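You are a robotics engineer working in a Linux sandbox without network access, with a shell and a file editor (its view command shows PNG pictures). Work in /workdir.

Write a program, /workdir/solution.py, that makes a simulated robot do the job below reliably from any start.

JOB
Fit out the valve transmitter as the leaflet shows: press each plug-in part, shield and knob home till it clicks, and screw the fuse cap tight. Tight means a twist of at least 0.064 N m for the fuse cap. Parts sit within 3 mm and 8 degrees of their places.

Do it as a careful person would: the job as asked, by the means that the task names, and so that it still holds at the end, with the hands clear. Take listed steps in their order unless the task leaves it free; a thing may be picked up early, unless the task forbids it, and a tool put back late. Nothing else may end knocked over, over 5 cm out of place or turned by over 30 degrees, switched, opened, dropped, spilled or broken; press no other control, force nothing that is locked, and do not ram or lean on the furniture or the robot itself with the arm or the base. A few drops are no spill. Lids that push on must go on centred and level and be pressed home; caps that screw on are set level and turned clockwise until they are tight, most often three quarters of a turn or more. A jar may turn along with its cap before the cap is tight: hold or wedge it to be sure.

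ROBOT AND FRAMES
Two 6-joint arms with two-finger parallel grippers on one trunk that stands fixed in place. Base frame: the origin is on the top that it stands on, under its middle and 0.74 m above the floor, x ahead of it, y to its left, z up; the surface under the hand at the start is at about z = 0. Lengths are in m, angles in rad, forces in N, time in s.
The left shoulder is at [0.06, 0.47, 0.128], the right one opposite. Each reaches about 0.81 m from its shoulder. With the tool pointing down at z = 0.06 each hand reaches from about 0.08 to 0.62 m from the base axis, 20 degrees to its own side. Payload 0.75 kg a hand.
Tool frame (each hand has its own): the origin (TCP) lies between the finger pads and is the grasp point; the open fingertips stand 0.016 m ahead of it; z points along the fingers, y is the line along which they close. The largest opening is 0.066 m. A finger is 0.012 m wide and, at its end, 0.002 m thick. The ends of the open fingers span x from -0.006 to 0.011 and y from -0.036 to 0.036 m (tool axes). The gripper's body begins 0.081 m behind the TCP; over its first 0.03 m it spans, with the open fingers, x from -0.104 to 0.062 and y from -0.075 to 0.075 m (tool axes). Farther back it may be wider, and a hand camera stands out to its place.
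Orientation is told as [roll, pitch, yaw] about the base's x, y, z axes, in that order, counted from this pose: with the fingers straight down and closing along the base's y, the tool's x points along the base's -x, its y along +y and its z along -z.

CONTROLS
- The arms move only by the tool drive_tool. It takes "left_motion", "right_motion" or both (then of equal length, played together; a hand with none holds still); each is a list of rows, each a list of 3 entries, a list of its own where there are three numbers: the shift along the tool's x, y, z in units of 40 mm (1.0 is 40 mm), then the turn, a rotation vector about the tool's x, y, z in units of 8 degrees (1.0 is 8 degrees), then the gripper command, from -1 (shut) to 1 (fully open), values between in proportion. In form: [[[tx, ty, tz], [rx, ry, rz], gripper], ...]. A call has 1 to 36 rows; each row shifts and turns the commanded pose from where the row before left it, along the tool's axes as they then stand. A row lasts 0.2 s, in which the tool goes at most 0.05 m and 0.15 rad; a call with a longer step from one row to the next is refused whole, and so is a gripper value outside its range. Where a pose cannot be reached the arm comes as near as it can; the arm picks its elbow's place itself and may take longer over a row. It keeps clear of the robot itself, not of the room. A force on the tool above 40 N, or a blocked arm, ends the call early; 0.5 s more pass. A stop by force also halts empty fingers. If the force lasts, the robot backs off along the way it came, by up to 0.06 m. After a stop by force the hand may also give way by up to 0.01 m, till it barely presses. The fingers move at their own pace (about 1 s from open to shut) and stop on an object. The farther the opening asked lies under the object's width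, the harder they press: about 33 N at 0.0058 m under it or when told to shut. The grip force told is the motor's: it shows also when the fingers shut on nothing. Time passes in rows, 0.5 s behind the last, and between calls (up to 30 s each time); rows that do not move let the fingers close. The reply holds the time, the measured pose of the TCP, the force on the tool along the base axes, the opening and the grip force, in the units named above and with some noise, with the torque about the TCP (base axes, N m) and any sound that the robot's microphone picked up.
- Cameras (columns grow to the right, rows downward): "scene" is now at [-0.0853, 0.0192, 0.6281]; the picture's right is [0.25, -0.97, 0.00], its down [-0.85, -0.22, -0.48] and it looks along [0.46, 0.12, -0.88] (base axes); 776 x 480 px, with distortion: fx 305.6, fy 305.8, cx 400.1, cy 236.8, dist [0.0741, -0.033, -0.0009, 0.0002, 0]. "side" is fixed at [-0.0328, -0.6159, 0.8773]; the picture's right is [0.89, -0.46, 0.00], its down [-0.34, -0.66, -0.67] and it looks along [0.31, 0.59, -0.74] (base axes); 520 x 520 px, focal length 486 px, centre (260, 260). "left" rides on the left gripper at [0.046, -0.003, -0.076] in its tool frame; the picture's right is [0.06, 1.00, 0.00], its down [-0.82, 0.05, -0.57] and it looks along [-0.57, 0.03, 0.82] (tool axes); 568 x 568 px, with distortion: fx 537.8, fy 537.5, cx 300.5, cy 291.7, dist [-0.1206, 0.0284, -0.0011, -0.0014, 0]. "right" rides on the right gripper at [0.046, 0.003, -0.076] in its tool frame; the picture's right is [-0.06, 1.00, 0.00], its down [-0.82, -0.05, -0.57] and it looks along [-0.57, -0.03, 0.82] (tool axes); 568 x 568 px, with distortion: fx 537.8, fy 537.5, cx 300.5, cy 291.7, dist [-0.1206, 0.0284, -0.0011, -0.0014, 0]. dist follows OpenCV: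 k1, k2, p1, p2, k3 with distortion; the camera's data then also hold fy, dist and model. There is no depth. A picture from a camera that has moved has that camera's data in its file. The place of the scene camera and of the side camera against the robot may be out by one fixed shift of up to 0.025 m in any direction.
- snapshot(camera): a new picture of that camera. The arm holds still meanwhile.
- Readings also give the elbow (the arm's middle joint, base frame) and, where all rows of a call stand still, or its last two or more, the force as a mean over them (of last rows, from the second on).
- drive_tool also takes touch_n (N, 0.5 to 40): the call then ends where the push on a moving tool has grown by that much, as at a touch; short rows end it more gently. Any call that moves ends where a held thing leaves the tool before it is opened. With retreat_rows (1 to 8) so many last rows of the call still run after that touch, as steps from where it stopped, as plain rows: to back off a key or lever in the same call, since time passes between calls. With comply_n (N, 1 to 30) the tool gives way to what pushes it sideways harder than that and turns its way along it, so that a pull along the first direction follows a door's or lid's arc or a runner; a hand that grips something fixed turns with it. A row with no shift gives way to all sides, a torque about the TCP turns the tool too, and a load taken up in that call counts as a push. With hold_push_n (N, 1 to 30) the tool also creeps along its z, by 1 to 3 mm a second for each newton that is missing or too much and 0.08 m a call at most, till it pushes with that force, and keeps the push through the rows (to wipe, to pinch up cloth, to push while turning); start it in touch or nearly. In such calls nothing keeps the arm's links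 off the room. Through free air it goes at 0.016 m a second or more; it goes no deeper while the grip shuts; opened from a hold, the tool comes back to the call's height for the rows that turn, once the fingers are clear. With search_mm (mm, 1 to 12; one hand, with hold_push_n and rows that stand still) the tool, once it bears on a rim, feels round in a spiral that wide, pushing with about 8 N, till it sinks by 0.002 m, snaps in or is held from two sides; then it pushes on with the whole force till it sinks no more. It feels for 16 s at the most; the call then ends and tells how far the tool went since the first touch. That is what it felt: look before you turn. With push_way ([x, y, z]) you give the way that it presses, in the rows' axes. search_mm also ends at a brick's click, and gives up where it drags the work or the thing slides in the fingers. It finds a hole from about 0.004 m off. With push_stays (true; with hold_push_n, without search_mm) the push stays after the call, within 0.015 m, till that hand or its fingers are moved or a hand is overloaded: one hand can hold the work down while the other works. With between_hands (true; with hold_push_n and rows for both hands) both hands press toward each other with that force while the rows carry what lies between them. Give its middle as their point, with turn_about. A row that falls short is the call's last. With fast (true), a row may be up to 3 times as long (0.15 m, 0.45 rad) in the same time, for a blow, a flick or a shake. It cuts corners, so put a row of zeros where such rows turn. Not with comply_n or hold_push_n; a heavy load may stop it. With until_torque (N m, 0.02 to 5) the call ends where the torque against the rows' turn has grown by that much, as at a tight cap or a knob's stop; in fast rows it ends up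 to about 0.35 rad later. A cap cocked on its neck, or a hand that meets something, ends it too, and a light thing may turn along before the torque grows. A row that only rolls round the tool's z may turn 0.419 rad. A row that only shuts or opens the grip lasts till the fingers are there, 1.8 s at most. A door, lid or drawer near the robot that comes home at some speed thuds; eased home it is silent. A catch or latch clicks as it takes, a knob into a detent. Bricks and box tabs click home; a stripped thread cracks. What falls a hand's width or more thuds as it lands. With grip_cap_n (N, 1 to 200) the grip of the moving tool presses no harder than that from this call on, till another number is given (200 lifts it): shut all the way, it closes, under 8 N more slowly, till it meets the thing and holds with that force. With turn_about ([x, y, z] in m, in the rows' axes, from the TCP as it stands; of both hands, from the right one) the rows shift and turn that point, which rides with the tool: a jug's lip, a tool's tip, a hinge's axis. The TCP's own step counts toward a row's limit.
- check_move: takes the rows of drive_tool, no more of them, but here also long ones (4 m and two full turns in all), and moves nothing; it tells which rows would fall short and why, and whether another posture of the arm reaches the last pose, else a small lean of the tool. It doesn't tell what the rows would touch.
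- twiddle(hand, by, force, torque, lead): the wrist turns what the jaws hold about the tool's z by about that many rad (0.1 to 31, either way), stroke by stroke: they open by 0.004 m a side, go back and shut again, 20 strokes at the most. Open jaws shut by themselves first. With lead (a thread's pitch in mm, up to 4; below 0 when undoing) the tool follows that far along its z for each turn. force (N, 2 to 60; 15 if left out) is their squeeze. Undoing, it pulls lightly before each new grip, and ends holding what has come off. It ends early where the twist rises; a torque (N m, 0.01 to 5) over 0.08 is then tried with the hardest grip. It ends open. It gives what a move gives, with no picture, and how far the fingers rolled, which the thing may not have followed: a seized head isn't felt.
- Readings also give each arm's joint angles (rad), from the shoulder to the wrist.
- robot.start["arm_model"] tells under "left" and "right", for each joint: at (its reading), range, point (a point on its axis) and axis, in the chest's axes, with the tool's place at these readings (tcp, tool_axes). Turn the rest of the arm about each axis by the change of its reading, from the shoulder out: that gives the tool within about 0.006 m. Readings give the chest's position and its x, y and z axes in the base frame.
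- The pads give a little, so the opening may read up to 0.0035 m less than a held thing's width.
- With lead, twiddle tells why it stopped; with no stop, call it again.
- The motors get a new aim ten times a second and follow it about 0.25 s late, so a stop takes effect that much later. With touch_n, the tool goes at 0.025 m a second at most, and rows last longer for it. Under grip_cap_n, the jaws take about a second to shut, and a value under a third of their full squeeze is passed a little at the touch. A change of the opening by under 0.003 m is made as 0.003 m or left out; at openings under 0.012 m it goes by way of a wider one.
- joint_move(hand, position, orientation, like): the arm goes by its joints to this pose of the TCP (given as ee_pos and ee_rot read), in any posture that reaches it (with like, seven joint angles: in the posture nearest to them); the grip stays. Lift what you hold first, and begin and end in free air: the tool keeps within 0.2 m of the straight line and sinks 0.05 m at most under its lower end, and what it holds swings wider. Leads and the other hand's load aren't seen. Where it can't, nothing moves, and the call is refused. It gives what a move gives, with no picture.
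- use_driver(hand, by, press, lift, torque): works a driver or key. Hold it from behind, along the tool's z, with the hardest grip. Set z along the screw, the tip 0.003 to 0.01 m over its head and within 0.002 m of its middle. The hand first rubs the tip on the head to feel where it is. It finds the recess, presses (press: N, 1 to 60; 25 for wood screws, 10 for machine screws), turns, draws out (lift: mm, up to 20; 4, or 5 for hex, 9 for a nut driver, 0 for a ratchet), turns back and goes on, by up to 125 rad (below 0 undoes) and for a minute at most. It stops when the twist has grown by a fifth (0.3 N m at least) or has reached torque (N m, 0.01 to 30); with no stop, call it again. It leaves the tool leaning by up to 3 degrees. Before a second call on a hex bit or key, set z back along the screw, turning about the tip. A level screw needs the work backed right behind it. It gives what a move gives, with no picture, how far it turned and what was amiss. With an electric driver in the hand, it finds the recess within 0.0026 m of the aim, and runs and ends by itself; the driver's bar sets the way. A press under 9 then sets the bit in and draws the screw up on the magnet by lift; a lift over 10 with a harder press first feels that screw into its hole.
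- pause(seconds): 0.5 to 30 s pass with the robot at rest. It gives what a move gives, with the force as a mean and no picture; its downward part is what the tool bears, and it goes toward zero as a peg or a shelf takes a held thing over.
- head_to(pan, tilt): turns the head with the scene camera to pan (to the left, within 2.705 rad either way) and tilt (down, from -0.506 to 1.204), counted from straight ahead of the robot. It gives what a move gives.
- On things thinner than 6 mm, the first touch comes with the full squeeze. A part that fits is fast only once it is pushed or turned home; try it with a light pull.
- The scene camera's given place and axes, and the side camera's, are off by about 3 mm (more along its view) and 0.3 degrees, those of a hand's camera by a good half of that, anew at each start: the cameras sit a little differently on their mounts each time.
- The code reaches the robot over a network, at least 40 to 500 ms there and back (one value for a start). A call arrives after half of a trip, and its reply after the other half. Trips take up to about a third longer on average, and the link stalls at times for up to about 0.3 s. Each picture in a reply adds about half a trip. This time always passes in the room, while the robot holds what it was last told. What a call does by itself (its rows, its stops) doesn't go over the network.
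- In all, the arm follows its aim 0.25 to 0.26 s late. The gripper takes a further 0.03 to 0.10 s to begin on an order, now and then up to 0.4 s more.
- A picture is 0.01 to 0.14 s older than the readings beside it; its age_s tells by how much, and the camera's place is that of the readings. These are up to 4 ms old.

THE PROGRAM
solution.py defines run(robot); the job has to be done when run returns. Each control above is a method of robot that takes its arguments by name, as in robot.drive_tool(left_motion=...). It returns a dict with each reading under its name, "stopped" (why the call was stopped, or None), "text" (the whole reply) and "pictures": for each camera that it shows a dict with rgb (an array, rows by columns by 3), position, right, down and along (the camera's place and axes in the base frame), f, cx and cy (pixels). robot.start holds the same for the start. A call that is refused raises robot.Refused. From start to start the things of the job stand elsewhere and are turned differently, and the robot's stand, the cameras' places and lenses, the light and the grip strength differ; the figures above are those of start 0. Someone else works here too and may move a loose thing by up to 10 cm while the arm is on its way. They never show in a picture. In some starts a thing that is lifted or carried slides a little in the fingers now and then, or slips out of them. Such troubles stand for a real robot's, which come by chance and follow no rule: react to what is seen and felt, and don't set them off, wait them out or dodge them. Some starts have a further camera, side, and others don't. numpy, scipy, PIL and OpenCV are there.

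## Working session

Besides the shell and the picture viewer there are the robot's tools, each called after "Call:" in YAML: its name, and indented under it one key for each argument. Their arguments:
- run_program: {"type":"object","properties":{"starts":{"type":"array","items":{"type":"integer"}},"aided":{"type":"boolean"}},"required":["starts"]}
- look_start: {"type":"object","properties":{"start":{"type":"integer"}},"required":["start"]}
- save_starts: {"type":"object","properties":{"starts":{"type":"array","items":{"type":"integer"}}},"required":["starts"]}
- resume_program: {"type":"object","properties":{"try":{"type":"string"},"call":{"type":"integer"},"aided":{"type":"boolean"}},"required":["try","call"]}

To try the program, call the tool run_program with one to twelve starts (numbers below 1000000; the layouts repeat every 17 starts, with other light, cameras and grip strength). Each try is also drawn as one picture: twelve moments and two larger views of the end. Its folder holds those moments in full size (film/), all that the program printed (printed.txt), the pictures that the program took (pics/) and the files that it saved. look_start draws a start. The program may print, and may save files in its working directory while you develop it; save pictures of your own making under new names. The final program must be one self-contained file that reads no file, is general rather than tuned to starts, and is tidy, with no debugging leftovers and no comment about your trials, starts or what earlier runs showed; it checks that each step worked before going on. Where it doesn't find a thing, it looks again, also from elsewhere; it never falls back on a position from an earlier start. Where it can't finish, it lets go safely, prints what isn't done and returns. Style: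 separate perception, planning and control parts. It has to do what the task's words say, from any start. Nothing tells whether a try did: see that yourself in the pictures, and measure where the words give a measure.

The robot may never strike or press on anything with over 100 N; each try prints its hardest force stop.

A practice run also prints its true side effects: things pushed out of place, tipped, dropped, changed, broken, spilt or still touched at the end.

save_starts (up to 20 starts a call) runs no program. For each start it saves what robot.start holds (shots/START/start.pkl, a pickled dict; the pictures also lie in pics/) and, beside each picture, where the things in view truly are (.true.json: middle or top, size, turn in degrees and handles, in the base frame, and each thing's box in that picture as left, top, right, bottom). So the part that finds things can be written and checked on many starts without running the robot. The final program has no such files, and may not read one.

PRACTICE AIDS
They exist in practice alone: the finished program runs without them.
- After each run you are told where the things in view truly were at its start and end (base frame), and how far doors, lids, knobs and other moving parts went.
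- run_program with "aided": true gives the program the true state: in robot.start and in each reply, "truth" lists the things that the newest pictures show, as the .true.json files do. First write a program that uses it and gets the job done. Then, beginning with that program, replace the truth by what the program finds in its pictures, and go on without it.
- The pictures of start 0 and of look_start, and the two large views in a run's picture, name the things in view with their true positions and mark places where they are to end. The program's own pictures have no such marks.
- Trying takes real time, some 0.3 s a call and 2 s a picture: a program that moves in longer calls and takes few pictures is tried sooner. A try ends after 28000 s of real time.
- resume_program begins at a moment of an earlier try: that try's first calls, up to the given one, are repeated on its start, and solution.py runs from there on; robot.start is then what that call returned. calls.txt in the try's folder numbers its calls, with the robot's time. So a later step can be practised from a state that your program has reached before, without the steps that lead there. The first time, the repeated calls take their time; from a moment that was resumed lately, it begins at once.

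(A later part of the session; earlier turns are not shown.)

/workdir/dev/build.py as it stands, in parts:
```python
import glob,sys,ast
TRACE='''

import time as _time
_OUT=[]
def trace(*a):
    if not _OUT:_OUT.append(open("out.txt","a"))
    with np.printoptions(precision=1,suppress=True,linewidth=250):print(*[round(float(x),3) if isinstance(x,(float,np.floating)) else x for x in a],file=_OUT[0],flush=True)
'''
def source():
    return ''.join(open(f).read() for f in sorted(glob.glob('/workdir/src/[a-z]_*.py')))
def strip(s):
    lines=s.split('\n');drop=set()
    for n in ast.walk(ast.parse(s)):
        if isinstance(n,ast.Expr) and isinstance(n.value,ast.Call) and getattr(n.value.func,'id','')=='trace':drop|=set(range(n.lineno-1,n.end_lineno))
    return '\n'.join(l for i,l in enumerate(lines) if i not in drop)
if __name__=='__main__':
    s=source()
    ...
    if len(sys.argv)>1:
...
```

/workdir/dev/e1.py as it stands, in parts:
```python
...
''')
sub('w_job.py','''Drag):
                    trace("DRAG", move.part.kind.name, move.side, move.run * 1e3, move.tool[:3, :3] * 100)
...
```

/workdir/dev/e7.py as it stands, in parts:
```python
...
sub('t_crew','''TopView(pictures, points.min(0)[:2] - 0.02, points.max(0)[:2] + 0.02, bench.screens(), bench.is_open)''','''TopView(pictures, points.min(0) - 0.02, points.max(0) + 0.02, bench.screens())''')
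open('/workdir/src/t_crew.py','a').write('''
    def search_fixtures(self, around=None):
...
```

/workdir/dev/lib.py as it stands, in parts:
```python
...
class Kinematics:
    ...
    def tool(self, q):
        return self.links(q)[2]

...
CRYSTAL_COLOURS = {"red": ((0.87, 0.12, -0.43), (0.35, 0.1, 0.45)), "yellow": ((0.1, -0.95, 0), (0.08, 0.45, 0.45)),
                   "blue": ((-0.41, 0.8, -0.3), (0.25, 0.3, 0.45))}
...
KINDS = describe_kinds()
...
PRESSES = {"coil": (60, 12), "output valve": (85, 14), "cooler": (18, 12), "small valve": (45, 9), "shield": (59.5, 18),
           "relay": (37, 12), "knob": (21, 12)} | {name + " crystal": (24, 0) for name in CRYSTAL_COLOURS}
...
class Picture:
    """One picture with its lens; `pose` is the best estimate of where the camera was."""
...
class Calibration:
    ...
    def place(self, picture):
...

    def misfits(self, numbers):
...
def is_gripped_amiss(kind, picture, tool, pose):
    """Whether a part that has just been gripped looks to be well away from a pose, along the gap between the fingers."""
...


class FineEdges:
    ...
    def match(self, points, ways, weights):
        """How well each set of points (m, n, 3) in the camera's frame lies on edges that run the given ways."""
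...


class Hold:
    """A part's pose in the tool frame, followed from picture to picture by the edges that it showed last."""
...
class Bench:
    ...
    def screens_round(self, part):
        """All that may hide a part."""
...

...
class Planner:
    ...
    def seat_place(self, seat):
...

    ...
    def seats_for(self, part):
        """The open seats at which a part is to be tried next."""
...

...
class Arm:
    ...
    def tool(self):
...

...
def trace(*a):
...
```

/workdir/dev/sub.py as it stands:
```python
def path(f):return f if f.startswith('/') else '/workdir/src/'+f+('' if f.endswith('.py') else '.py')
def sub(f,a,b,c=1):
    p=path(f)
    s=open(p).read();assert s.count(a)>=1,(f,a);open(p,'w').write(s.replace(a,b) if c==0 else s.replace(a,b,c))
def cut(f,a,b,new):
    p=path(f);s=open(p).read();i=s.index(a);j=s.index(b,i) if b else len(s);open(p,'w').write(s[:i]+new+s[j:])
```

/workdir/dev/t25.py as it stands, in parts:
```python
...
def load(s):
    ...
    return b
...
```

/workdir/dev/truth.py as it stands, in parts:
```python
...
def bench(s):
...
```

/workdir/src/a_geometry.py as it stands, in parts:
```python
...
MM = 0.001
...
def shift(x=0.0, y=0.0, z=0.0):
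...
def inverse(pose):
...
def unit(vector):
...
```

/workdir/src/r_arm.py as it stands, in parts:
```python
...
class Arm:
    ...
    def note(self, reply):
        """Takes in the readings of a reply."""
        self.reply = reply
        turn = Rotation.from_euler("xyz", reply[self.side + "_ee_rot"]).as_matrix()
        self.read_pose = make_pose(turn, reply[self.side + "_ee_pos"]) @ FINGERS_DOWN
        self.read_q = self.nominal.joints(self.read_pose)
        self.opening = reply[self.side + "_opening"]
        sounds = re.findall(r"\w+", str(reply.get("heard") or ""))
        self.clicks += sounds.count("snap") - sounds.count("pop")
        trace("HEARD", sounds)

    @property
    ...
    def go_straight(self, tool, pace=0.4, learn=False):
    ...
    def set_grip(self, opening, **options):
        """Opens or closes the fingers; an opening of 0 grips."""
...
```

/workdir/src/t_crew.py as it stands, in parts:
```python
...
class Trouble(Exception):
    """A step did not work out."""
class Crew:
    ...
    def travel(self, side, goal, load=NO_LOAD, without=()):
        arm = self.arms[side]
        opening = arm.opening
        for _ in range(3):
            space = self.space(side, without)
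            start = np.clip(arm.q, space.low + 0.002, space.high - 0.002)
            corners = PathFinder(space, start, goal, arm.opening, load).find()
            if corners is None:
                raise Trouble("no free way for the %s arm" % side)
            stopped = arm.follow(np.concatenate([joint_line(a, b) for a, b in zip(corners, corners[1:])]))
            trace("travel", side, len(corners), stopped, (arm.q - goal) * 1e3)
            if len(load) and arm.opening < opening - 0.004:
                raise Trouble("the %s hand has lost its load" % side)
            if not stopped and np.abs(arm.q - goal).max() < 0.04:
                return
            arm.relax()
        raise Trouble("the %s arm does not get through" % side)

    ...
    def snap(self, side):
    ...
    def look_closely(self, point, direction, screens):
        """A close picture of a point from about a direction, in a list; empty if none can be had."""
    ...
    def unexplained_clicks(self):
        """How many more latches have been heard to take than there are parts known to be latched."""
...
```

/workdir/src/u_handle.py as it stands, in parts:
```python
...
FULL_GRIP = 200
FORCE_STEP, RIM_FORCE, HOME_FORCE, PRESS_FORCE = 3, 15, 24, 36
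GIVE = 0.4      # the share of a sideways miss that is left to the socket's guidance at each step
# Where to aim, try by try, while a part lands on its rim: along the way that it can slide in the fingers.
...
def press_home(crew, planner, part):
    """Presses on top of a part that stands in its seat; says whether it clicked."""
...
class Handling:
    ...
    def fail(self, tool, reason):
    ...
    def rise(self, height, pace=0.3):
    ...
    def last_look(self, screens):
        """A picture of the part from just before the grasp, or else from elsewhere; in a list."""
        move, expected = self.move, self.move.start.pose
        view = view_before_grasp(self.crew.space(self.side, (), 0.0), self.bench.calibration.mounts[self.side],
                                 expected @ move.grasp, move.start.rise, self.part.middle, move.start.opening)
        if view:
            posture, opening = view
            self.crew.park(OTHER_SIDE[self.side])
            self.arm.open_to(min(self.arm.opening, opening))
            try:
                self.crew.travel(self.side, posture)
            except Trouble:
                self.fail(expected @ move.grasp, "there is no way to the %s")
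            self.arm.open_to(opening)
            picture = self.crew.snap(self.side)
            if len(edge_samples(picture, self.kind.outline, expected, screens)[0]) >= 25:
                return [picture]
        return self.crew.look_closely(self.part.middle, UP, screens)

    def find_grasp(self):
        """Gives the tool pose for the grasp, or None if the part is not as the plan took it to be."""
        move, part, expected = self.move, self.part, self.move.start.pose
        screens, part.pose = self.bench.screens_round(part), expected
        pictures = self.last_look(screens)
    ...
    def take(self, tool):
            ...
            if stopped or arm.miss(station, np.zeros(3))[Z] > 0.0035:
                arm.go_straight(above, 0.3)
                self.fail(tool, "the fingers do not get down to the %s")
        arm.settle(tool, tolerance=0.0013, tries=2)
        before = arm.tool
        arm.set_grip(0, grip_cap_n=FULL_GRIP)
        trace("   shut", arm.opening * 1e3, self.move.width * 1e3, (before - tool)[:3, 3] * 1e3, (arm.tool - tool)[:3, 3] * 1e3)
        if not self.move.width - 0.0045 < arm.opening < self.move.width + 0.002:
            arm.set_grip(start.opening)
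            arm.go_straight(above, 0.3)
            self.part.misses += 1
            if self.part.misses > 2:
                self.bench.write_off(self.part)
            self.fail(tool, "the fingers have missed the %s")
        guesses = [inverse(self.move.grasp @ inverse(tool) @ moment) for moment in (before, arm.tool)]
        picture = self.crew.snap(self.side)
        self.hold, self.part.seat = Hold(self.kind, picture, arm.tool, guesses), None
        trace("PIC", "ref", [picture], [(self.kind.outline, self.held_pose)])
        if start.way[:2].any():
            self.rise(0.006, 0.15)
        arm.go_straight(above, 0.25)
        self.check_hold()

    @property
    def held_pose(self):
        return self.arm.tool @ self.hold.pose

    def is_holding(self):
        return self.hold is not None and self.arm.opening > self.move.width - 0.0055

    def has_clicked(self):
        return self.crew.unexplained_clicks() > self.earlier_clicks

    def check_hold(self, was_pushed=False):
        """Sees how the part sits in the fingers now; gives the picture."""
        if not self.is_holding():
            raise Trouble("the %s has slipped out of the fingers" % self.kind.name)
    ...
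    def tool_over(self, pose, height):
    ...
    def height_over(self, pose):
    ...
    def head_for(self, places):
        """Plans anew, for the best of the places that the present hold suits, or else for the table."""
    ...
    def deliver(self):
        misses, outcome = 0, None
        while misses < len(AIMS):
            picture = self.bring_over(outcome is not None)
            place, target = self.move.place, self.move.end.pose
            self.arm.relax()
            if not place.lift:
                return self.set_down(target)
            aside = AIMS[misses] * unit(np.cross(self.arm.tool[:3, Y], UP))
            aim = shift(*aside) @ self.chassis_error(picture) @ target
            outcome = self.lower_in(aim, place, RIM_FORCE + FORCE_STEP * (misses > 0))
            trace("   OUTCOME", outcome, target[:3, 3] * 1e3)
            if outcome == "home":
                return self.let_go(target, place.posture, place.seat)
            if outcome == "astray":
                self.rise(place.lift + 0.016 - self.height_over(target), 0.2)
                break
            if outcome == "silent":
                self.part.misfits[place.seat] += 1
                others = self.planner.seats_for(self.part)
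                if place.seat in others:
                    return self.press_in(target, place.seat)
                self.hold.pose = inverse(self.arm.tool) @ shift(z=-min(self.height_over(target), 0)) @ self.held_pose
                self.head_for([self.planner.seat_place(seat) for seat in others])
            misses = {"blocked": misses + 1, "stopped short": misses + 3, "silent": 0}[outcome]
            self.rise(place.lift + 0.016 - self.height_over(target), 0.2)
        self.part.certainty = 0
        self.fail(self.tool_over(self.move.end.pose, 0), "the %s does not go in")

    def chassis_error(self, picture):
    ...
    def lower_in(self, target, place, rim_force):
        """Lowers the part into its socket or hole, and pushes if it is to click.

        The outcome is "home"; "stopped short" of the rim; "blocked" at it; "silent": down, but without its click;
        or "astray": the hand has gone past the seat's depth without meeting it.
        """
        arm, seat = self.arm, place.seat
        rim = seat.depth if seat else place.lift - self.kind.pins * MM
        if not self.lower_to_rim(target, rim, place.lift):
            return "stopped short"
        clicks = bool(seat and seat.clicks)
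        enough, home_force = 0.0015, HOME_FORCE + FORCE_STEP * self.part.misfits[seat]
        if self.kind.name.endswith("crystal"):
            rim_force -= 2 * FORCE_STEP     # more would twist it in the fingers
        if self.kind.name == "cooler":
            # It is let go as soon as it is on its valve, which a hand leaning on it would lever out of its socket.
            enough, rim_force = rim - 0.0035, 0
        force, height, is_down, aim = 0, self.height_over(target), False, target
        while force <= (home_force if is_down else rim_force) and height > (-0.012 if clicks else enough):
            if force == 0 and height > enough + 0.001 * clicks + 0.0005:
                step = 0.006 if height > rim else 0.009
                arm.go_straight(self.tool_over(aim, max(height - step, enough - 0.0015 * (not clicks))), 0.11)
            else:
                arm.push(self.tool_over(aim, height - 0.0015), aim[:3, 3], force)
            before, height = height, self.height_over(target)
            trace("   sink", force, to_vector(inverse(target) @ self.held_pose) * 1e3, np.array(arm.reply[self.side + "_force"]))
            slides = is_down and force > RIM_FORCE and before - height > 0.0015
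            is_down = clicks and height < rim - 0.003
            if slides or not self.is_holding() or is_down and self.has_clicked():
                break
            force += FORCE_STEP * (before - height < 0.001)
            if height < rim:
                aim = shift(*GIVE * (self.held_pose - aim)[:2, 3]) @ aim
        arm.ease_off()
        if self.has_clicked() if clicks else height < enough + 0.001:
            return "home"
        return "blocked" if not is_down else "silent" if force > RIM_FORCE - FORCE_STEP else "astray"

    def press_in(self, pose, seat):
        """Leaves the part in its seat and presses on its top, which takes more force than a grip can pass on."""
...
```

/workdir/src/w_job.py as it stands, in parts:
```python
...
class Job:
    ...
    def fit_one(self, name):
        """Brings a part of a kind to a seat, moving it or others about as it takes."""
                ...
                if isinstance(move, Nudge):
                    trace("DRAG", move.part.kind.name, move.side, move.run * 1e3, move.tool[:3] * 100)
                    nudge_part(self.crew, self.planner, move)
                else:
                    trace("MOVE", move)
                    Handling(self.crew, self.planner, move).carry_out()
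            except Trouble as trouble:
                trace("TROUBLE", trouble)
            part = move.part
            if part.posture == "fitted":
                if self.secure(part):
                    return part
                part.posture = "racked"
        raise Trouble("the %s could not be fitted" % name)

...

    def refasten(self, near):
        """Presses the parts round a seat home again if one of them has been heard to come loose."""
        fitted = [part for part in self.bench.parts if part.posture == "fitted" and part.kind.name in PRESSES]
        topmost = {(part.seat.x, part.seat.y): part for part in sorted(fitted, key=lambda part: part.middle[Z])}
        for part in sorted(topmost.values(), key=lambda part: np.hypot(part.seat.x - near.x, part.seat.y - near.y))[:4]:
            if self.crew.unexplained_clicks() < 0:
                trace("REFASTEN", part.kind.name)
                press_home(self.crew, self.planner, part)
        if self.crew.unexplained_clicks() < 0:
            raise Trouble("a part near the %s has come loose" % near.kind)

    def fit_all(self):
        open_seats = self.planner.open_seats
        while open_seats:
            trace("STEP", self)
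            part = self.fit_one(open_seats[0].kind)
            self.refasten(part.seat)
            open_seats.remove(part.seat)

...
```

```bash
cd /workdir && cat > dev/t70.py <<'E'
import re,glob,sys,numpy as np,collections
rows=collections.defaultdict(list)
for f in sorted(glob.glob('runs/03[3-9]_start*/out.txt')+glob.glob('runs/04*_start*/out.txt')):
    kind=None; cur=[]; heard=[]
    for l in open(f):
        m=re.match(r'MOVE #(\d+) t=\S+ (.*?) (lying|standing|racked|upside down|on edge|askew)',l)
        if m: kind=m.group(2); call=m.group(1)
        if 'hover' in l: cur=[]; heard=[]
        m=re.match(r'\s+sink (\d+) \[(.*?)\]',l)
        if m: cur.append([int(m.group(1))]+[float(x) for x in m.group(2).split()][:3])
        if 'HEARD' in l and 'pop' in l: heard.append('pop')
        m=re.match(r'\s+OUTCOME (\w+)',l)
        if m and cur:
            a=np.array(cur); rows[kind.split()[-1] if 'crystal' in kind else kind].append((m.group(1),a,f,call,len(heard))); cur=[]
RIM={'coil':11,'output valve':11,'cooler':9.8,'small valve':10.5,'shield':17,'relay':6.8,'fuse':22.9,'fuse cap':3.1,'crystal':7,'knob':10.4}
for k,r in rows.items():
    c=collections.Counter(o for o,*_ in r)
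    lat=np.array([np.hypot(a[:,1],a[:,2]).max() for o,a,*_ in r if o in('home','silent')])
    rf=np.array([a[a[:,3]>RIM[k]-3,0].max(initial=0) for o,a,*_ in r if o in('home','silent')])
    print(k,dict(c),'lat',np.percentile(lat,[50,90,100]).round(1),'rimforce',dict(sorted(collections.Counter(rf.astype(int).tolist()).items())),'pops',sum(x[4]>0 for x in r))
    for o,a,f,call,p in r:
        if p and k!='cooler' or o in('blocked','astray'): print('     ',o,f[5:-8],call,'pop'*p,np.hypot(a[:,1],a[:,2]).max().round(1),a[-1])
E
python dev/t70.py
```

```text
crystal {'home': 137, 'blocked': 7, 'silent': 1} lat [0.8 1.6 7.4] rimforce {0: 123, 3: 7, 6: 6, 9: 2} pops 0
      blocked 034_start23 789  0.7 [ 9.  -0.2  0.   4.2]
      blocked 035_start22 1020  1.8 [9.  1.1 0.6 6. ]
      blocked 039_start56 1056  1.2 [9.  0.9 0.8 6.3]
      blocked 040_start35 198  1.7 [ 9.  -0.2 -1.6  7.1]
      blocked 040_start35 198  0.5 [12.  -0.2  0.2  6.5]
      blocked 041_start19 945  0.9 [ 9.   0.2 -0.4  4.1]
      blocked 041_start49 905  0.8 [ 9.  -0.1  0.7  5.6]
knob {'home': 45, 'silent': 1} lat [0.8 1.9 2.3] rimforce {0: 37, 3: 9} pops 0
coil {'home': 26, 'blocked': 1, 'astray': 1} lat [1.2 2.2 3.1] rimforce {0: 25, 12: 1} pops 0
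      blocked 037_start25 114  0.9 [15.  -0.2  0.9 11.9]
      astray 039_start30 125  1.7 [  0.    0.4  -0.3 -12.3]
output valve {'home': 52} lat [1.5 2.2 2.7] rimforce {0: 52} pops 0
cooler {'home': 50, 'blocked': 7} lat [0.8 1.3 2.2] rimforce {0: 50} pops 16
      blocked 034_start21 259 pop 0.3 [ 0.  -0.1  0.1  8.3]
      blocked 039_start34 247  1.1 [ 0.  -0.9 -0.7  8.5]
      blocked 039_start56 286  1.7 [ 0.   1.6  0.6 10.2]
      blocked 039_start56 286  1.8 [ 0.   1.1  1.4 10.2]
      blocked 039_start56 286  2.5 [ 0.   1.9  1.6 10.4]
      blocked 039_start56 286  1.8 [0.  1.8 0.4 9.9]
      blocked 039_start56 286  0.9 [ 0.   0.9  0.3 10.3]
small valve {'home': 75, 'silent': 1, 'blocked': 6} lat [1.1 1.9 3.1] rimforce {0: 76} pops 0
      blocked 040_start33 427  18.8 [ 15.  -17.6  -6.7  10.9]
      blocked 040_start33 427  18.5 [ 18.  -17.2  -6.9  10.8]
      blocked 040_start33 427  20.4 [ 18.  -19.2  -6.9  10.6]
      blocked 040_start33 427  16.7 [ 18.  -15.6  -5.9  10.8]
      blocked 040_start33 427  21.0 [ 18.  -20.2  -5.6  11.1]
      blocked 040_start33 427  13.2 [ 18.  -12.4  -4.4  10.7]
shield {'blocked': 8, 'silent': 32, 'home': 65, 'astray': 1} lat [ 1.3  2.3 11.9] rimforce {0: 96, 12: 1} pops 1
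      blocked 034_start17 407  3.2 [15.  -1.  -0.2 17.8]
      blocked 034_start20 429  2.8 [15.  -1.7 -1.3 16.8]
      astray 041_start19 480  2.5 [  0.    2.2   1.2 -12.4]
      silent 041_start37 397 poppop 7.6 [18.   5.5  0.1 -6. ]
      blocked 041_start37 397  1.0 [15.  -0.4  0.  17.9]
      blocked 041_start50 486  2.0 [15.   0.4  0.7 16.5]
      blocked 041_start50 486  3.1 [18.   1.4  0.7 16. ]
      blocked 041_start50 486  2.9 [18.   2.2 -0.  15.5]
      blocked 041_start99 452  2.9 [15.  -1.5 -1.2 17.3]
      blocked 041_start99 452  3.6 [18.  -1.2 -1.1 16.9]
relay {'home': 24, 'blocked': 6, 'silent': 1} lat [0.7 1.6 3. ] rimforce {0: 4, 3: 1, 6: 3, 9: 7, 12: 8, 15: 2} pops 0
      blocked 035_start22 608  0.5 [15.   0.4 -0.1  4. ]
      blocked 040_start32 560  0.5 [15.  -0.1  0.   5. ]
      blocked 040_start58 525  0.4 [15.   0.2 -0.2  4.7]
      blocked 040_start58 525  1.7 [18.   1.5 -0.8  7.1]
      blocked 041_start49 541  0.3 [15.   0.1 -0.3  4. ]
      blocked 041_start99 673  0.4 [15.   0.1 -0.3  3.9]
fuse {'home': 20} lat [1.  1.6 2. ] rimforce {0: 20} pops 0
fuse cap {'home': 20} lat [0.2 0.6 0.9] rimforce {0: 20} pops 0
```

```bash
cd /workdir && grep -n "def outline_match" -A12 src/i_detect.py | head -30; grep -n "def pressing" -A22 src/p_routes.py; grep -h "snapshot" runs/041_start37/calls.txt | head -3; grep -c . runs/041_start37/calls.txt; cat dev/job.py
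```

```text
112:def outline_match(kind, pictures, poses, screens):
113-    """How well a part's edges are borne out, with those of every direction in every picture having their say."""
114-    found = [edge_evidence(picture, kind.outline, pose, screens) for picture, pose in zip(pictures, poses)]
115-    groups = [evidence[ways // 2 == way] for evidence, ways in found for way in range(4) if (ways // 2 == way).sum() >= 3]
116-    if not groups:
117-        return 0.0
118-    counts = np.array([len(group) for group in groups])
119-    level = np.exp(np.average(np.log([group.mean() + 0.03 for group in groups]), weights=np.sqrt(counts)))
120-    return level * counts.sum() / (counts.sum() + 30)
121-
122-
123-def likeness(kind, pictures, poses, screens):
124-    """How well a part matches the pictures, each with its own pose of the part; about 1 for a part in plain view."""
168:    def pressing(self, part):
169-        """The side and the tool pose for pressing on top of a part; None if neither arm gets there."""
170-        presses = presses_of(part.kind)
171-        accesses = [Access(space, part.kind, Place(part.pose, part.posture), presses) for space in self.spaces([part])]
172-        for access in accesses:
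173-            access.check()
174-        costs = np.array([access.costs + presses.costs for access in accesses])
175-        arm, press = np.unravel_index(costs.argmin(), costs.shape)
176-        if not np.isfinite(costs.min()):
177-            return None
178-        return SIDES[arm], accesses[arm].stance(press).pose @ presses.poses[press]
179-
180-    def seats_for(self, part):
181-        """The open seats at which a part is to be tried next."""
182-        seats = [seat for seat in self.open_seats if seat.kind == part.kind.name]
183-        if part.kind.name not in PAIRED:
184-            return seats[:1]
185-        return [seat for seat in seats if part.misfits[seat] == min(part.misfits[other] for other in seats)]
186-
187-    def put_aside(self, part):
188-        """A move that takes a part to somewhere from where it can be fitted when its turn comes."""
189-        turn = [seat.kind for seat in self.open_seats].index(part.kind.name)
190-        return self.route(part, self.open_seats[turn], self.resting_places(part), self.open_seats[:turn])
6 11.1 s snapshot
8 21.9 s snapshot
10 28.1 s snapshot
631
import sys,pickle,os,traceback;sys.path.insert(0,'/workdir/dev')
_N=[0,0,None];_T=[None];_run=run;_t0=_time.process_time()
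class _Rec:
    def __init__(s,robot):s.r=robot;s.Refused=robot.Refused;s.start=robot.start
    def __getattr__(s,n):
        f=getattr(s.r,n)
        def g(**kw):
            _N[0]+=1;r=f(**kw);_N[2]=r.get('time',_N[2]);_T[0]=r.get('truth',_T[0]);return r
        return g
_trace=trace
def _pack(p):return dict(jpg=cv2.imencode('.png',p.rgb)[1] if False else None,n=p.n,pose=p.pose,side=p.side,read_q=p.read_q,opening=p.opening,table=p.table,lens=p.lens,dist=p.distortion)
_init=Picture.__init__
def _pinit(s,*a,**k):_init(s,*a,**k);s.n=_N[0]
Picture.__init__=_pinit
def trace(*a):
    if a[0]=='PIC':
        for p in a[2]:
            im=(255*(p.rgb/255)**0.7).astype('u1');im[p.blocked]=im[p.blocked]//2+np.array([0,0,60],'u1')
            for (o,W),col in zip(a[3],((0,255,0),(255,0,255),(255,255,0))):
                if o is not None:
                    for u in edge_samples(p,o,W)[1]:cv2.circle(im,tuple(np.round(u*16).astype(int)),14,col,-1,cv2.LINE_AA,4)
            cv2.imwrite('o%04d_%s.jpg'%(p.n,a[1]),im[...,::-1])
            if a[1] in('ref','held','pre') and _T[0]:
                t=_truth(KINDS[_N[1]],a[3][0][1])
                if t:_trace('   TRUE',a[1],'#%d'%p.n,t[0]*1e3,t[1:],np.degrees(np.arccos(a[3][0][1][2,2])))
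            pickle.dump((_pack(p),a[1],[W for _,W in a[3]],_N[1],_T[0]),open('pics.pkl','ab'))
    elif a[0]=='NO MOVE':
        _trace(*a);_N.append(0)
        if len(_N)>4 and _J:raise Trouble('dev abort')
    elif a[0]=='HEARD':
        if a[1]:_trace('   HEARD',*a[1])
    elif a[0]=='MOVE':
        m=a[1];g=m.grasp;_N[1]=m.part.kind.name
        _trace('MOVE #%d t=%s'%(_N[0],_N[2]),m.part.kind.name,m.part.posture,m.part.middle*1e3,m.side,'tau',int(round(np.degrees(np.arctan2(g[2,0],-g[2,2])))),g[:3,3]*1e3,'->',m.place.posture,m.end.pose[:3,3]*1e3,'cost',m.cost,m.start.opening*1e3,m.end.opening*1e3,'cpu %.0f'%(_time.process_time()-_t0))
    elif a[0]=='STEP':
        j=a[1];b=j.bench;c=b.calibration;O=j.planner.open_seats;n=19-len(O);_N[1]=O[0].kind;_trace('STEP',n,O[0].kind,'#%d'%_N[0],'clicks',j.crew.unexplained_clicks())
        pickle.dump(dict(call=_N[0],n=n,mounts=c.given_mounts,first=c.first_chassis,numbers=c.numbers,leaflet=b.leaflet,table=b.table_colours,parts=[(p.kind.name,p.pose,p.posture,p.score,p.certainty) for p in b.parts],arms={s:(r.lags,r.lag_doubt,r.aim,r.grip) for s,r in j.crew.arms.items()}),open('state%d.pkl'%n,'wb'))
    else:
        _trace(*a)
        if 0 and _J and _T[0] and a[0].strip() in('sink','press','hover','OUTCOME','let go') and 'crystal' in _N[1]:
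            _J[0].crew.robot.snapshot(camera='scene');T=_T[0];T=T['things'] if isinstance(T,dict) else T
            _trace('      truth',[(t['centre'],t.get('tilt'),t['yaw']) for t in T if t['name']==_N[1]])
_J=[]
def restore(j,robot,path):
    d=pickle.load(open('/workdir/runs/'+path,'rb'));b=j.bench;_N[0]=d['call'];_J.append(j)
    b.calibration=Calibration(d['mounts'],d['first']);b.calibration.adopt(d['numbers']);b.leaflet=d['leaflet'];b.table_colours=d['table'];b.surveyed=True
    b.parts=[Part(KINDS[p[0]],*p[1:]) for p in d['parts']]
    for p in b.parts:
        p.score=1
        if p.kind.name=='fuse' and p.posture!='fitted':p.certainty=0
    O=j.planner.open_seats;j.all=list(O)
    for p in b.parts:
        if p.posture=='fitted':
            p.seat=min((s for s in O if s.kind==p.kind.name),key=lambda s:np.linalg.norm((s.pose(b.chassis)-p.pose)[:3,3]));O.remove(p.seat);j.crew.arms['left'].clicks+=p.seat.clicks
    for s,r in j.crew.arms.items():
        r.lags,r.lag_doubt,r.aim,r.grip=d['arms'][s];r.offsets=b.calibration.offsets[s];r.kinematics=b.calibration.kinematics[s];j.crew.snap(s)
def run(robot):
    robot=_Rec(robot);R=open('/workdir/dev/resume.txt').read().split() if os.path.exists('/workdir/dev/resume.txt') else []
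    if R:
        Job.survey=lambda j:restore(j,robot,R[0])
        if len(R)>1:
            global MOST_MOVES;MOST_MOVES=4;fo=Job.fit_one
            def fit_one(j,name):
                try:return fo(j,name)
                except Trouble as t:
                    _trace('GIVE UP',t);p=Part(KINDS[name],np.eye(4),'fitted',seat=j.planner.open_seats[0]);j.bench.parts=[q for q in j.bench.parts if not(q.seat and q.posture!='fitted')];j.bench.last_seen.clear();return p
            Job.fit_one=fit_one;Crew.search=lambda *a,**k:None
            sv=Job.survey
            def survey(j):sv(j);j.planner.open_seats[:]=[j.all[int(i)] for i in R[1:]]
            Job.survey=survey
    try:_run(robot)
    except Exception:_trace(traceback.format_exc());print('CRASH',traceback.format_exc()[-300:])
    _trace('END #%d'%_N[0],_N[2],'rss',__import__('resource').getrusage(0).ru_maxrss//1024,'cpu %.0f'%(_time.process_time()-_t0))

_NAMES={'coil':'tank coil','cooler':'anode cooler','fuse':'cartridge fuse','relay':'antenna relay','shield':'valve shield'}
def _truth(kind,pose):
    T=_T[0]
    if not T:return None
    T=T['things'] if isinstance(T,dict) else T
    c=(pose@(0,0,(kind.height-kind.pins)/2*MM,1))[:3];n=_NAMES.get(kind.name,kind.name)
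    L=[t for t in T if n in t['name'] and np.linalg.norm(t['centre']-c)<0.04]
    if not L:return None
    t=min(L,key=lambda t:np.linalg.norm(t['centre']-c));return np.array(t['centre'])-c,t.get('tilt'),t['yaw']
```

```bash
cd /workdir && cat > tmp/e.py <<'E'
import sys;sys.path.insert(0,'dev')
from sub import *
U='src/u_handle.py'
sub(U,'''FORCE_STEP, RIM_FORCE, HOME_FORCE, PRESS_FORCE = 3, 15, 24, 36
''','''FORCE_STEP, FIRM_FORCE, HOME_FORCE, PRESS_FORCE = 3, 15, 24, 36
# The push that a part gets at its rim. More would twist it in the fingers, or slew it against the valve that it covers.
RIM_FORCES = dict.fromkeys(KINDS, 6) | {"relay": 15, "shield": 0} | {name + " crystal": 9 for name in CRYSTAL_COLOURS}
''')
sub(U,'''        picture = self.crew.snap(self.side)
        self.hold, self.part.seat = Hold(self.kind, picture, arm.tool, guesses), None
        trace("PIC", "ref", [picture], [(self.kind.outline, self.held_pose)])
''','''        picture = self.crew.snap(self.side)
        hold = Hold(self.kind, picture, arm.tool, guesses)
        trace("PIC", "ref", [picture], [(self.kind.outline, arm.tool @ hold.pose)])
        could_be_moved = self.part.posture != "racked" and not self.part.misses
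        if could_be_moved and is_gripped_amiss(self.kind, picture, arm.tool, arm.tool @ hold.pose):
            self.leave(above)
            raise Trouble("the %s has been moved" % self.kind.name)
        self.hold, self.part.seat = hold, None
''')
sub(U,'''            arm.set_grip(start.opening)
            arm.go_straight(above, 0.3)
            self.part.misses += 1
            if self.part.misses > 2:
''','''            self.leave(above)
            if self.part.misses > 2:
''')
sub(U,'''    @property
    def held_pose(self):''','''    def leave(self, above):
        """Goes back up from a grasp that has failed."""
        self.arm.set_grip(self.move.start.opening)
        self.arm.go_straight(above, 0.3)
        self.part.misses += 1

    @property
    def held_pose(self):''')
sub(U,'''    def has_clicked(self):
        return self.crew.unexplained_clicks() > self.earlier_clicks
''','''    def has_clicked(self):
        return self.crew.unexplained_clicks() > self.earlier_clicks

    def has_loosened_another(self):
        return self.crew.unexplained_clicks() < self.earlier_clicks
''')
sub(U,"outcome = self.lower_in(aim, place, RIM_FORCE + FORCE_STEP * (misses > 0))","outcome = self.lower_in(aim, place, RIM_FORCES[self.kind.name] + FORCE_STEP * (misses > 0))")
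sub(U,'''        or "astray": the hand has gone past the seat's depth without meeting it.''','''        or "astray": the hand has gone past the seat's depth without meeting it, or has knocked another part loose.''')
sub(U,'''        if self.kind.name.endswith("crystal"):
            rim_force -= 2 * FORCE_STEP     # more would twist it in the fingers
''','')
sub(U,'''            slides = is_down and force > RIM_FORCE and before - height > 0.0015
            is_down = clicks and height < rim - 0.003
            if slides or not self.is_holding() or is_down and self.has_clicked():
                break
''','''            slides = is_down and force > FIRM_FORCE and before - height > 0.0015
            is_down = clicks and height < rim - 0.003
            if slides or not self.is_holding() or is_down and self.has_clicked() or clicks and self.has_loosened_another():
                break
''')
sub(U,'''        return "blocked" if not is_down else "silent" if force > RIM_FORCE - FORCE_STEP else "astray"''','''        if self.has_loosened_another():
            return "astray"
        return "blocked" if not is_down else "silent" if force >= FIRM_FORCE else "astray"''')
A='src/r_arm.py'
sub(A,'''        self.opening = reply[self.side + "_opening"]
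        sounds''','''        self.opening = reply[self.side + "_opening"]
        self.listen(reply)

    def listen(self, reply):
        sounds''')
C='src/t_crew.py'
sub(C,'''        arm = self.arms[side]
        picture = Picture(self.robot.snapshot(camera=side)["pictures"][side], side, arm.read_q, arm.opening)
''','''        arm, reply = self.arms[side], self.robot.snapshot(camera=side)
        arm.listen(reply)
        picture = Picture(reply["pictures"][side], side, arm.read_q, arm.opening)
''')
E
python tmp/e.py; grep -n "misses" src/*.py; grep -h "snap\b.*heard\|heard" runs/041_start37/printed.txt | head -3; python - <<'E'
import pickle
d=pickle.load(open('/workdir/shots/0/start.pkl','rb'));print([k for k in d])
E
```

```text
src/c_outline.py:83:        """Which points lie behind this thing; a negative slack counts near misses too."""
src/e_parts.py:166:    misses: int = 0         # how often the fingers have shut on its place in vain
src/f_vision.py:121:        misses = self.offsets - (self.jacobian @ change)[:, None]
src/f_vision.py:122:        votes = self.strengths * np.exp(-0.5 * (misses / self.width) ** 2)
src/u_handle.py:162:            self.part.misses += 1
src/u_handle.py:163:            if self.part.misses > 2:
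src/u_handle.py:230:        misses, outcome = 0, None
src/u_handle.py:231:        while misses < len(AIMS):
src/u_handle.py:237:            aside = AIMS[misses] * unit(np.cross(self.arm.tool[:3, Y], UP))
src/u_handle.py:239:            outcome = self.lower_in(aim, place, RIM_FORCE + FORCE_STEP * (misses > 0))
src/u_handle.py:253:            misses = {"blocked": misses + 1, "stopped short": misses + 3, "silent": 0}[outcome]
['stopped', 'text', 'time', 'left_ee_pos', 'left_ee_rot', 'left_force', 'left_torque', 'left_opening', 'left_grasp_force', 'left_joint angles', 'left_elbow', 'right_ee_pos', 'right_ee_rot', 'right_force', 'right_torque', 'right_opening', 'right_grasp_force', 'right_joint angles', 'right_elbow', 'chest position', 'chest axes', 'head pan, tilt', 'pictures', 'arm_model']Traceback (most recent call last):
  File "/workdir/tmp/e.py", line 4, in <module>
    sub(U,'''FORCE_STEP, RIM_FORCE, HOME_FORCE, PRESS_FORCE = 3, 15, 24, 36
    ~~~^^^^^^^^^^^^^^^^^^^^^^^^^^^^^^^^^^^^^^^^^^^^^^^^^^^^^^^^^^^^^^^^^^^^
    ''','''FORCE_STEP, FIRM_FORCE, HOME_FORCE, PRESS_FORCE = 3, 15, 24, 36
    ^^^^^^^^^^^^^^^^^^^^^^^^^^^^^^^^^^^^^^^^^^^^^^^^^^^^^^^^^^^^^^^^^^^^^^
    # The push that a part gets at its rim. More would twist it in the fingers, or slew it against the valve that it covers.
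    ^^^^^^^^^^^^^^^^^^^^^^^^^^^^^^^^^^^^^^^^^^^^^^^^^^^^^^^^^^^^^^^^^^^^^^^^^^^^^^^^^^^^^^^^^^^^^^^^^^^^^^^^^^^^^^^^^^^^^^^^
    RIM_FORCES = dict.fromkeys(KINDS, 6) | {"relay": 15, "shield": 0} | {name + " crystal": 9 for name in CRYSTAL_COLOURS}
    ^^^^^^^^^^^^^^^^^^^^^^^^^^^^^^^^^^^^^^^^^^^^^^^^^^^^^^^^^^^^^^^^^^^^^^^^^^^^^^^^^^^^^^^^^^^^^^^^^^^^^^^^^^^^^^^^^^^^^^
    ''')
    ^^^^
  File "/workdir/dev/sub.py", line 4, in sub
    s=open(p).read();assert s.count(a)>=1,(f,a);open(p,'w').write(s.replace(a,b) if c==0 else s.replace(a,b,c))
      ~~~~^^^
FileNotFoundError: [Errno 2] No such file or directory: '/workdir/src/src/u_handle.py'
```

```bash
cd /workdir && cat dev/sub.py; sed -i "s#'src/u_handle.py'#'u_handle.py'#; s#'src/r_arm.py'#'r_arm.py'#; s#'src/t_crew.py'#'t_crew.py'#" tmp/e.py && python tmp/e.py && grep -n "RIM_FORCE" src/*.py
```

```text
def path(f):return f if f.startswith('/') else '/workdir/src/'+f+('' if f.endswith('.py') else '.py')
def sub(f,a,b,c=1):
    p=path(f)
    s=open(p).read();assert s.count(a)>=1,(f,a);open(p,'w').write(s.replace(a,b) if c==0 else s.replace(a,b,c))
def cut(f,a,b,new):
    p=path(f);s=open(p).read();i=s.index(a);j=s.index(b,i) if b else len(s);open(p,'w').write(s[:i]+new+s[j:])
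src/u_handle.py:10:RIM_FORCES = dict.fromkeys(KINDS, 6) | {"relay": 15, "shield": 0} | {name + " crystal": 9 for name in CRYSTAL_COLOURS}
src/u_handle.py:253:            outcome = self.lower_in(aim, place, RIM_FORCES[self.kind.name] + FORCE_STEP * (misses > 0))
```

```bash
cd /workdir && cat > tmp/e.py <<'E'
import sys;sys.path.insert(0,'dev')
from sub import *
U='u_handle.py'
sub(U,'"shield": 0}','"shield": 3}')
sub(U,'''        or "astray": the hand has gone past the seat's depth without meeting it, or has knocked another part loose.''','''        or "astray": the hand has gone past the seat's depth without meeting it.''')
sub(U,'''        if self.has_loosened_another():
            return "astray"
        return "blocked" if not is_down else "silent" if force >= FIRM_FORCE else "astray"''','''        if not is_down or self.has_loosened_another():
            return "blocked"
        return "silent" if force >= FIRM_FORCE else "astray"''')
cut(U,'''            if outcome == "astray":
                self.rise''','''        self.part.certainty = 0
        self.fail(self.tool_over(self.move.end.pose, 0), "the %s does not go in")''','''            if outcome == "silent":
                self.part.misfits[place.seat] += 1
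                others = self.planner.seats_for(self.part)
                if place.seat in others:
                    return self.press_in(target, place.seat)
                self.hold.pose = inverse(self.arm.tool) @ shift(z=-min(self.height_over(target), 0)) @ self.held_pose
                self.head_for([self.planner.seat_place(seat) for seat in others])
            self.rise(place.lift + 0.016 - self.height_over(target), 0.2)
            if outcome == "astray" or self.has_loosened_another():
                break
            misses = {"blocked": misses + 1, "stopped short": misses + 3, "silent": 0}[outcome]
''')
J='w_job.py'
sub(J,'''            part = move.part
            if part.posture == "fitted":
''','''            part = move.part
            self.refasten(self.crew.arms[move.side].tool[:3, 3])
            if part.posture == "fitted":
''')
cut(J,'    def refasten(self, near):','    def fit_all','''    def refasten(self):
        """Presses the parts round a hand home again if one of them has been heard to come loose there."""
        crew = self.crew
        fitted = [part for part in self.bench.parts if part.posture == "fitted" and part.kind.name in PRESSES]
        topmost = {(part.seat.x, part.seat.y): part for part in sorted(fitted, key=lambda part: part.top[Z])}
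        for part in sorted(topmost.values(), key=lambda part: np.linalg.norm((part.top - crew.last_pop)[:2]))[:4]:
            if crew.unexplained_clicks() < 0:
                trace("REFASTEN", part.kind.name)
                with contextlib.suppress(Trouble):
                    press_home(crew, self.planner, part)
        self.loose_latches -= min(crew.unexplained_clicks(), 0)
        crew.clicks -= crew.unexplained_clicks()

''')
E
grep -n "clicks" src/*.py dev/job.py | grep -v "seat.clicks" | cut -c1-170; sed -n 1,30p src/a_geometry.py
```

```text
src/e_parts.py:208:    clicks: bool = True
src/e_parts.py:225:    def inside(kind, socket, clicks=True):
src/e_parts.py:226:        return Seat(kind, *socket[:2], KINDS[kind].pins - 1, socket[-1], clicks=clicks)
src/e_parts.py:229:    seats += [Seat("cooler", *socket[:2], 93.5, 103.3, clicks=False) for socket in OUTPUT_SOCKETS]
src/r_arm.py:26:        self.clicks = 0         # latches heard to take, less those heard to let go
src/r_arm.py:42:        self.clicks += sounds.count("snap") - sounds.count("pop")
src/t_crew.py:180:    def unexplained_clicks(self):
src/t_crew.py:183:        return sum(arm.clicks for arm in self.arms.values()) - latched
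src/u_handle.py:30:    clicks, force, height = arm.clicks, 0, arm.miss(tool, np.zeros(3))[Z]
src/u_handle.py:31:    while arm.clicks <= clicks and force <= PRESS_FORCE and height > -0.008:
src/u_handle.py:39:    return arm.clicks > clicks
src/u_handle.py:68:        self.hold, self.earlier_clicks = None, crew.unexplained_clicks()
src/u_handle.py:194:        return self.crew.unexplained_clicks() > self.earlier_clicks
src/u_handle.py:197:        return self.crew.unexplained_clicks() < self.earlier_clicks
src/u_handle.py:322:        while force <= (home_force if is_down else rim_force) and height > (-0.012 if clicks else enough):
src/u_handle.py:323:            if force == 0 and height > enough + 0.001 * clicks + 0.0005:
src/u_handle.py:325:                arm.go_straight(self.tool_over(aim, max(height - step, enough - 0.0015 * (not clicks))), 0.11)
src/u_handle.py:331:            is_down = clicks and height < rim - 0.003
src/u_handle.py:332:            if slides or not self.is_holding() or is_down and self.has_clicked() or clicks and self.has_loosened_another():
src/u_handle.py:338:        if self.has_clicked() if clicks else height < enough + 0.001:
src/w_job.py:86:            if self.crew.unexplained_clicks() < 0:
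src/w_job.py:89:        if self.crew.unexplained_clicks() < 0:
dev/job.py:36:        j=a[1];b=j.bench;c=b.calibration;O=j.planner.open_seats;n=19-len(O);_N[1]=O[0].kind;_trace('STEP',n,O[0].kind,'#%d'%_N[0],'clicks',j.crew.unexplaine
"""Fits out the valve transmitter with both arms.

Parts of the program: geometry, descriptions of the robot and of the things,
perception, planning, control, and the job that ties them together.
Lengths are in metres and angles in radians, except in tables marked as mm.
"""
import functools
import itertools
import re
from collections import Counter
from dataclasses import dataclass, field, replace

import cv2
import numpy as np
from scipy.optimize import least_squares
from scipy.spatial.transform import Rotation

MM = 0.001
DEG = np.pi / 180
X, Y, Z = range(3)
UP = np.array([0.0, 0.0, 1.0])


# ======================================================================
# Geometry: poses are 4 x 4 matrices, and may be stacked
# ======================================================================

def shift(x=0.0, y=0.0, z=0.0):
    x, y, z = np.broadcast_arrays(x, y, z)
    pose = np.tile(np.eye(4), x.shape + (1, 1))
```

```bash
cd /workdir && python - <<'E'
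s=open('tmp/e.py').read()
i=s.index("J='w_job.py'")
s=s[:i]+'''J='w_job.py'
sub(J,"""            part = move.part
            if part.posture == "fitted":
""","""            self.refasten(self.crew.arms[move.side])
            part = move.part
            if part.posture == "fitted":
""")
cut(J,'    def refasten(self, near):','    def stand_down',"""    def refasten(self, arm):
        \\"\\"\\"Presses the parts home again round where an arm has been heard to knock one loose.\\"\\"\\"
        fitted = [part for part in self.bench.parts if part.posture == "fitted" and part.kind.name in PRESSES]
        topmost = {(part.seat.x, part.seat.y): part for part in sorted(fitted, key=lambda part: part.top[Z])}
        suspects = sorted(topmost.values(), key=lambda part: np.linalg.norm((part.top - arm.place_of_pop)[:2]))[:4]
        for part in suspects:
            if self.crew.unexplained_clicks() < 0:
                trace("REFASTEN", part.kind.name)
                with suppress(Trouble):
                    press_home(self.crew, self.planner, part)
        if self.crew.unexplained_clicks() < 0:
            print("Not done: a part at or near the %s has come loose." % suspects[0].kind.name)
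        arm.clicks -= self.crew.unexplained_clicks()

    def fit_all(self):
        open_seats = self.planner.open_seats
        while open_seats:
            trace("STEP", self)
            open_seats.remove(self.fit_one(open_seats[0].kind).seat)

""")
sub('a_geometry.py','from dataclasses','from contextlib import suppress\\nfrom dataclasses')
sub('e_parts.py',"""    @property
    def is_upright""","""    @property
    def top(self):
        return (self.pose @ (0, 0, self.kind.height * MM, 1))[:3]

    @property
    def is_upright""")
sub('t_crew.py',"""        screens, top = self.bench.screens_round(part), (part.pose @ (0, 0, part.kind.height * MM, 1))[:3]
""","""        screens = self.bench.screens_round(part)
""")
sub('t_crew.py',"self.look_closely(top, unit(","self.look_closely(part.top, unit(")
sub('r_arm.py',"""        self.note(robot.start)
""","""        self.place_of_pop = np.zeros(3)
        self.note(robot.start)
""")
sub('r_arm.py',"""        trace("HEARD", sounds)
""","""        if "pop" in sounds:
            self.place_of_pop = self.tool[:3, 3]
        trace("HEARD", sounds)
""")
'''
open('tmp/e.py','w').write(s)
E
python tmp/e.py && sed -n 245,275p src/u_handle.py && sed -n 58,112p src/w_job.py
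```

```text
        while misses < len(AIMS):
            picture = self.bring_over(outcome is not None)
            place, target = self.move.place, self.move.end.pose
            self.arm.relax()
            if not place.lift:
                return self.set_down(target)
            aside = AIMS[misses] * unit(np.cross(self.arm.tool[:3, Y], UP))
            aim = shift(*aside) @ self.chassis_error(picture) @ target
            outcome = self.lower_in(aim, place, RIM_FORCES[self.kind.name] + FORCE_STEP * (misses > 0))
            trace("   OUTCOME", outcome, target[:3, 3] * 1e3)
            if outcome == "home":
                return self.let_go(target, place.posture, place.seat)
            if outcome == "silent":
                self.part.misfits[place.seat] += 1
                others = self.planner.seats_for(self.part)
                if place.seat in others:
                    return self.press_in(target, place.seat)
                self.hold.pose = inverse(self.arm.tool) @ shift(z=-min(self.height_over(target), 0)) @ self.held_pose
                self.head_for([self.planner.seat_place(seat) for seat in others])
            self.rise(place.lift + 0.016 - self.height_over(target), 0.2)
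            if outcome == "astray" or self.has_loosened_another():
                break
            misses = {"blocked": misses + 1, "stopped short": misses + 3, "silent": 0}[outcome]
        self.part.certainty = 0
        self.fail(self.tool_over(self.move.end.pose, 0), "the %s does not go in")

    def chassis_error(self, picture):
        """By how much the chassis shows away from where it is thought to be, round the place."""
        screens = [(part.kind.outline, part.pose) for part in self.bench.parts if part.seat]
        screens.append((self.kind.outline, self.held_pose))
        chassis, target = self.bench.chassis, self.move.end.pose
                continue
            try:
                if isinstance(move, Nudge):
                    trace("DRAG", move.part.kind.name, move.side, move.run * 1e3, move.tool[:3] * 100)
                    nudge_part(self.crew, self.planner, move)
                else:
                    trace("MOVE", move)
                    Handling(self.crew, self.planner, move).carry_out()
            except Trouble as trouble:
                trace("TROUBLE", trouble)
            self.refasten(self.crew.arms[move.side])
            part = move.part
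            if part.posture == "fitted":
                if self.secure(part):
                    return part
                part.posture = "racked"
        raise Trouble("the %s could not be fitted" % name)

    def secure(self, part):
        """Sees to it that a part which has no latch to be heard is in place for good; says whether it is."""
        if part.kind.name == "fuse cap":
            return tighten_cap(self.crew, part)
        return part.seat.clicks or self.crew.is_seated(part)

    def refasten(self, arm):
        """Presses the parts home again round where an arm has been heard to knock one loose."""
        fitted = [part for part in self.bench.parts if part.posture == "fitted" and part.kind.name in PRESSES]
        topmost = {(part.seat.x, part.seat.y): part for part in sorted(fitted, key=lambda part: part.top[Z])}
        suspects = sorted(topmost.values(), key=lambda part: np.linalg.norm((part.top - arm.place_of_pop)[:2]))[:4]
        for part in suspects:
            if self.crew.unexplained_clicks() < 0:
                trace("REFASTEN", part.kind.name)
                with suppress(Trouble):
                    press_home(self.crew, self.planner, part)
        if self.crew.unexplained_clicks() < 0:
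            print("Not done: a part at or near the %s has come loose." % suspects[0].kind.name)
        arm.clicks -= self.crew.unexplained_clicks()

    def fit_all(self):
        open_seats = self.planner.open_seats
        while open_seats:
            trace("STEP", self)
            open_seats.remove(self.fit_one(open_seats[0].kind).seat)

    def stand_down(self):
        for side in SIDES:
            try:
                self.crew.park(side)
            except Trouble as trouble:
                print("Stopped: %s." % trouble)


def run(robot):
    job = Job(robot)
    try:
```

```bash
cd /workdir && python - <<'E'
import sys;sys.path.insert(0,'dev')
from sub import *
sub('w_job.py','''            print("Not done: a part at or near the %s has come loose." % suspects[0].kind.name)''','''            print("Not done: a part has come loose near %s and does not latch again." % arm.place_of_pop.round(2))''')
E
export OMP_NUM_THREADS=1 OPENBLAS_NUM_THREADS=1; python dev/build.py dev/job.py; cat dev/t15.py
```

```text
from truth import *
import time,sys
np.set_printoptions(precision=2,suppress=True,linewidth=200)
for name in sys.argv[1:]:
    (b,P),s=any_bench(name);t=time.time();pts=b.open_table(0.02)
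    tv=TopView(P,pts.min(0)-.02,pts.max(0)+.02,b.screens());T=truth(s)
    for ap in (False,True):b.parts+=find_parts(tv,P,b,ap)
    D=pickle.load(open(f'/workdir/tmp/d{s}.pkl','rb'))[0];out=[]
    for c in b.parts:
        o=min([d for d in D if d.kind.name==c.kind.name],key=lambda d:np.linalg.norm(d.middle-c.middle),default=None)
        e=1e3*np.linalg.norm((o.middle-c.middle)[:2]) if o else 999;flip=o is not None and o.pose[:3,2]@c.pose[:3,2]<0.5
        if e>9 or flip and c.kind.name!='shield' or c.score<SURE_SCORE:out.append('%s %s s%.2f c%.2f%s%s'%(c.kind.name,c.posture[:2],c.score,c.certainty,' FAR%d %s'%(e,(c.middle*1e3).round()) if e>9 else '',' FLIP'*bool(flip)))
    print(name,len(b.parts),dict(b.lacking()),'%.0fs'%(time.time()-t),'unsure',sum(c.certainty<.2 for c in b.parts),out,flush=True)
    pickle.dump([(p.kind.name,p.pose,p.posture,p.score,p.certainty) for p in b.parts],open('/workdir/tmp/f%s.pkl'%name,'wb'))
```

```bash
cd /workdir/dev && grep -n "def any_bench" -A14 truth.py; ls ../tmp/f*.pkl | tr '\n' ' '
```

```text
30:def any_bench(name):
31-    return (bench(int(name)),int(name)) if name.isdigit() else (run_bench(name),int(name.split('start')[1])%17)
../tmp/f0.pkl ../tmp/f023_start1.pkl ../tmp/f024_start2.pkl ../tmp/f024_start7.pkl ../tmp/f1.pkl ../tmp/f10.pkl ../tmp/f11.pkl ../tmp/f12.pkl ../tmp/f13.pkl ../tmp/f14.pkl ../tmp/f15.pkl ../tmp/f16.pkl ../tmp/f2.pkl ../tmp/f3.pkl ../tmp/f4.pkl ../tmp/f5.pkl ../tmp/f6.pkl ../tmp/f7.pkl ../tmp/f8.pkl ../tmp/f9.pkl ../tmp/fr.pkl 
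```

```bash
cd /workdir/dev && export OMP_NUM_THREADS=1 OPENBLAS_NUM_THREADS=1; (python t15.py 0 1 2 3 4 5 6 7 8 > ../tmp/a1.txt 2>&1 &) ; timeout 560 python t15.py 9 10 11 12 13 14 15 16 > ../tmp/a2.txt 2>&1; sleep 15; cat ../tmp/a1.txt ../tmp/a2.txt | cut -c1-260
```

```text
0 19 {} 35s unsure 5 ['shield ly s0.70 c0.00 FLIP']
1 19 {} 31s unsure 3 ['fuse cap st s0.70 c1.00', 'yellow crystal ly s0.51 c0.21']
2 19 {} 41s unsure 4 []
3 19 {} 35s unsure 5 []
4 19 {} 36s unsure 5 []
5 19 {} 35s unsure 4 ['cooler st s1.03 c1.00 FAR225 [129. 149.  10.]']
6 19 {} 36s unsure 8 []
7 19 {} 37s unsure 5 []
9 19 {} 34s unsure 6 []
10 19 {} 42s unsure 6 []
11 19 {} 39s unsure 3 []
12 19 {} 37s unsure 7 ['output valve ly s0.71 c0.20']
13 19 {} 35s unsure 5 []
14 19 {} 33s unsure 5 []
15 19 {} 33s unsure 7 ['fuse st s0.95 c1.00 FAR999 [ 418. -328.   19.]']
16 19 {} 39s unsure 7 []
```

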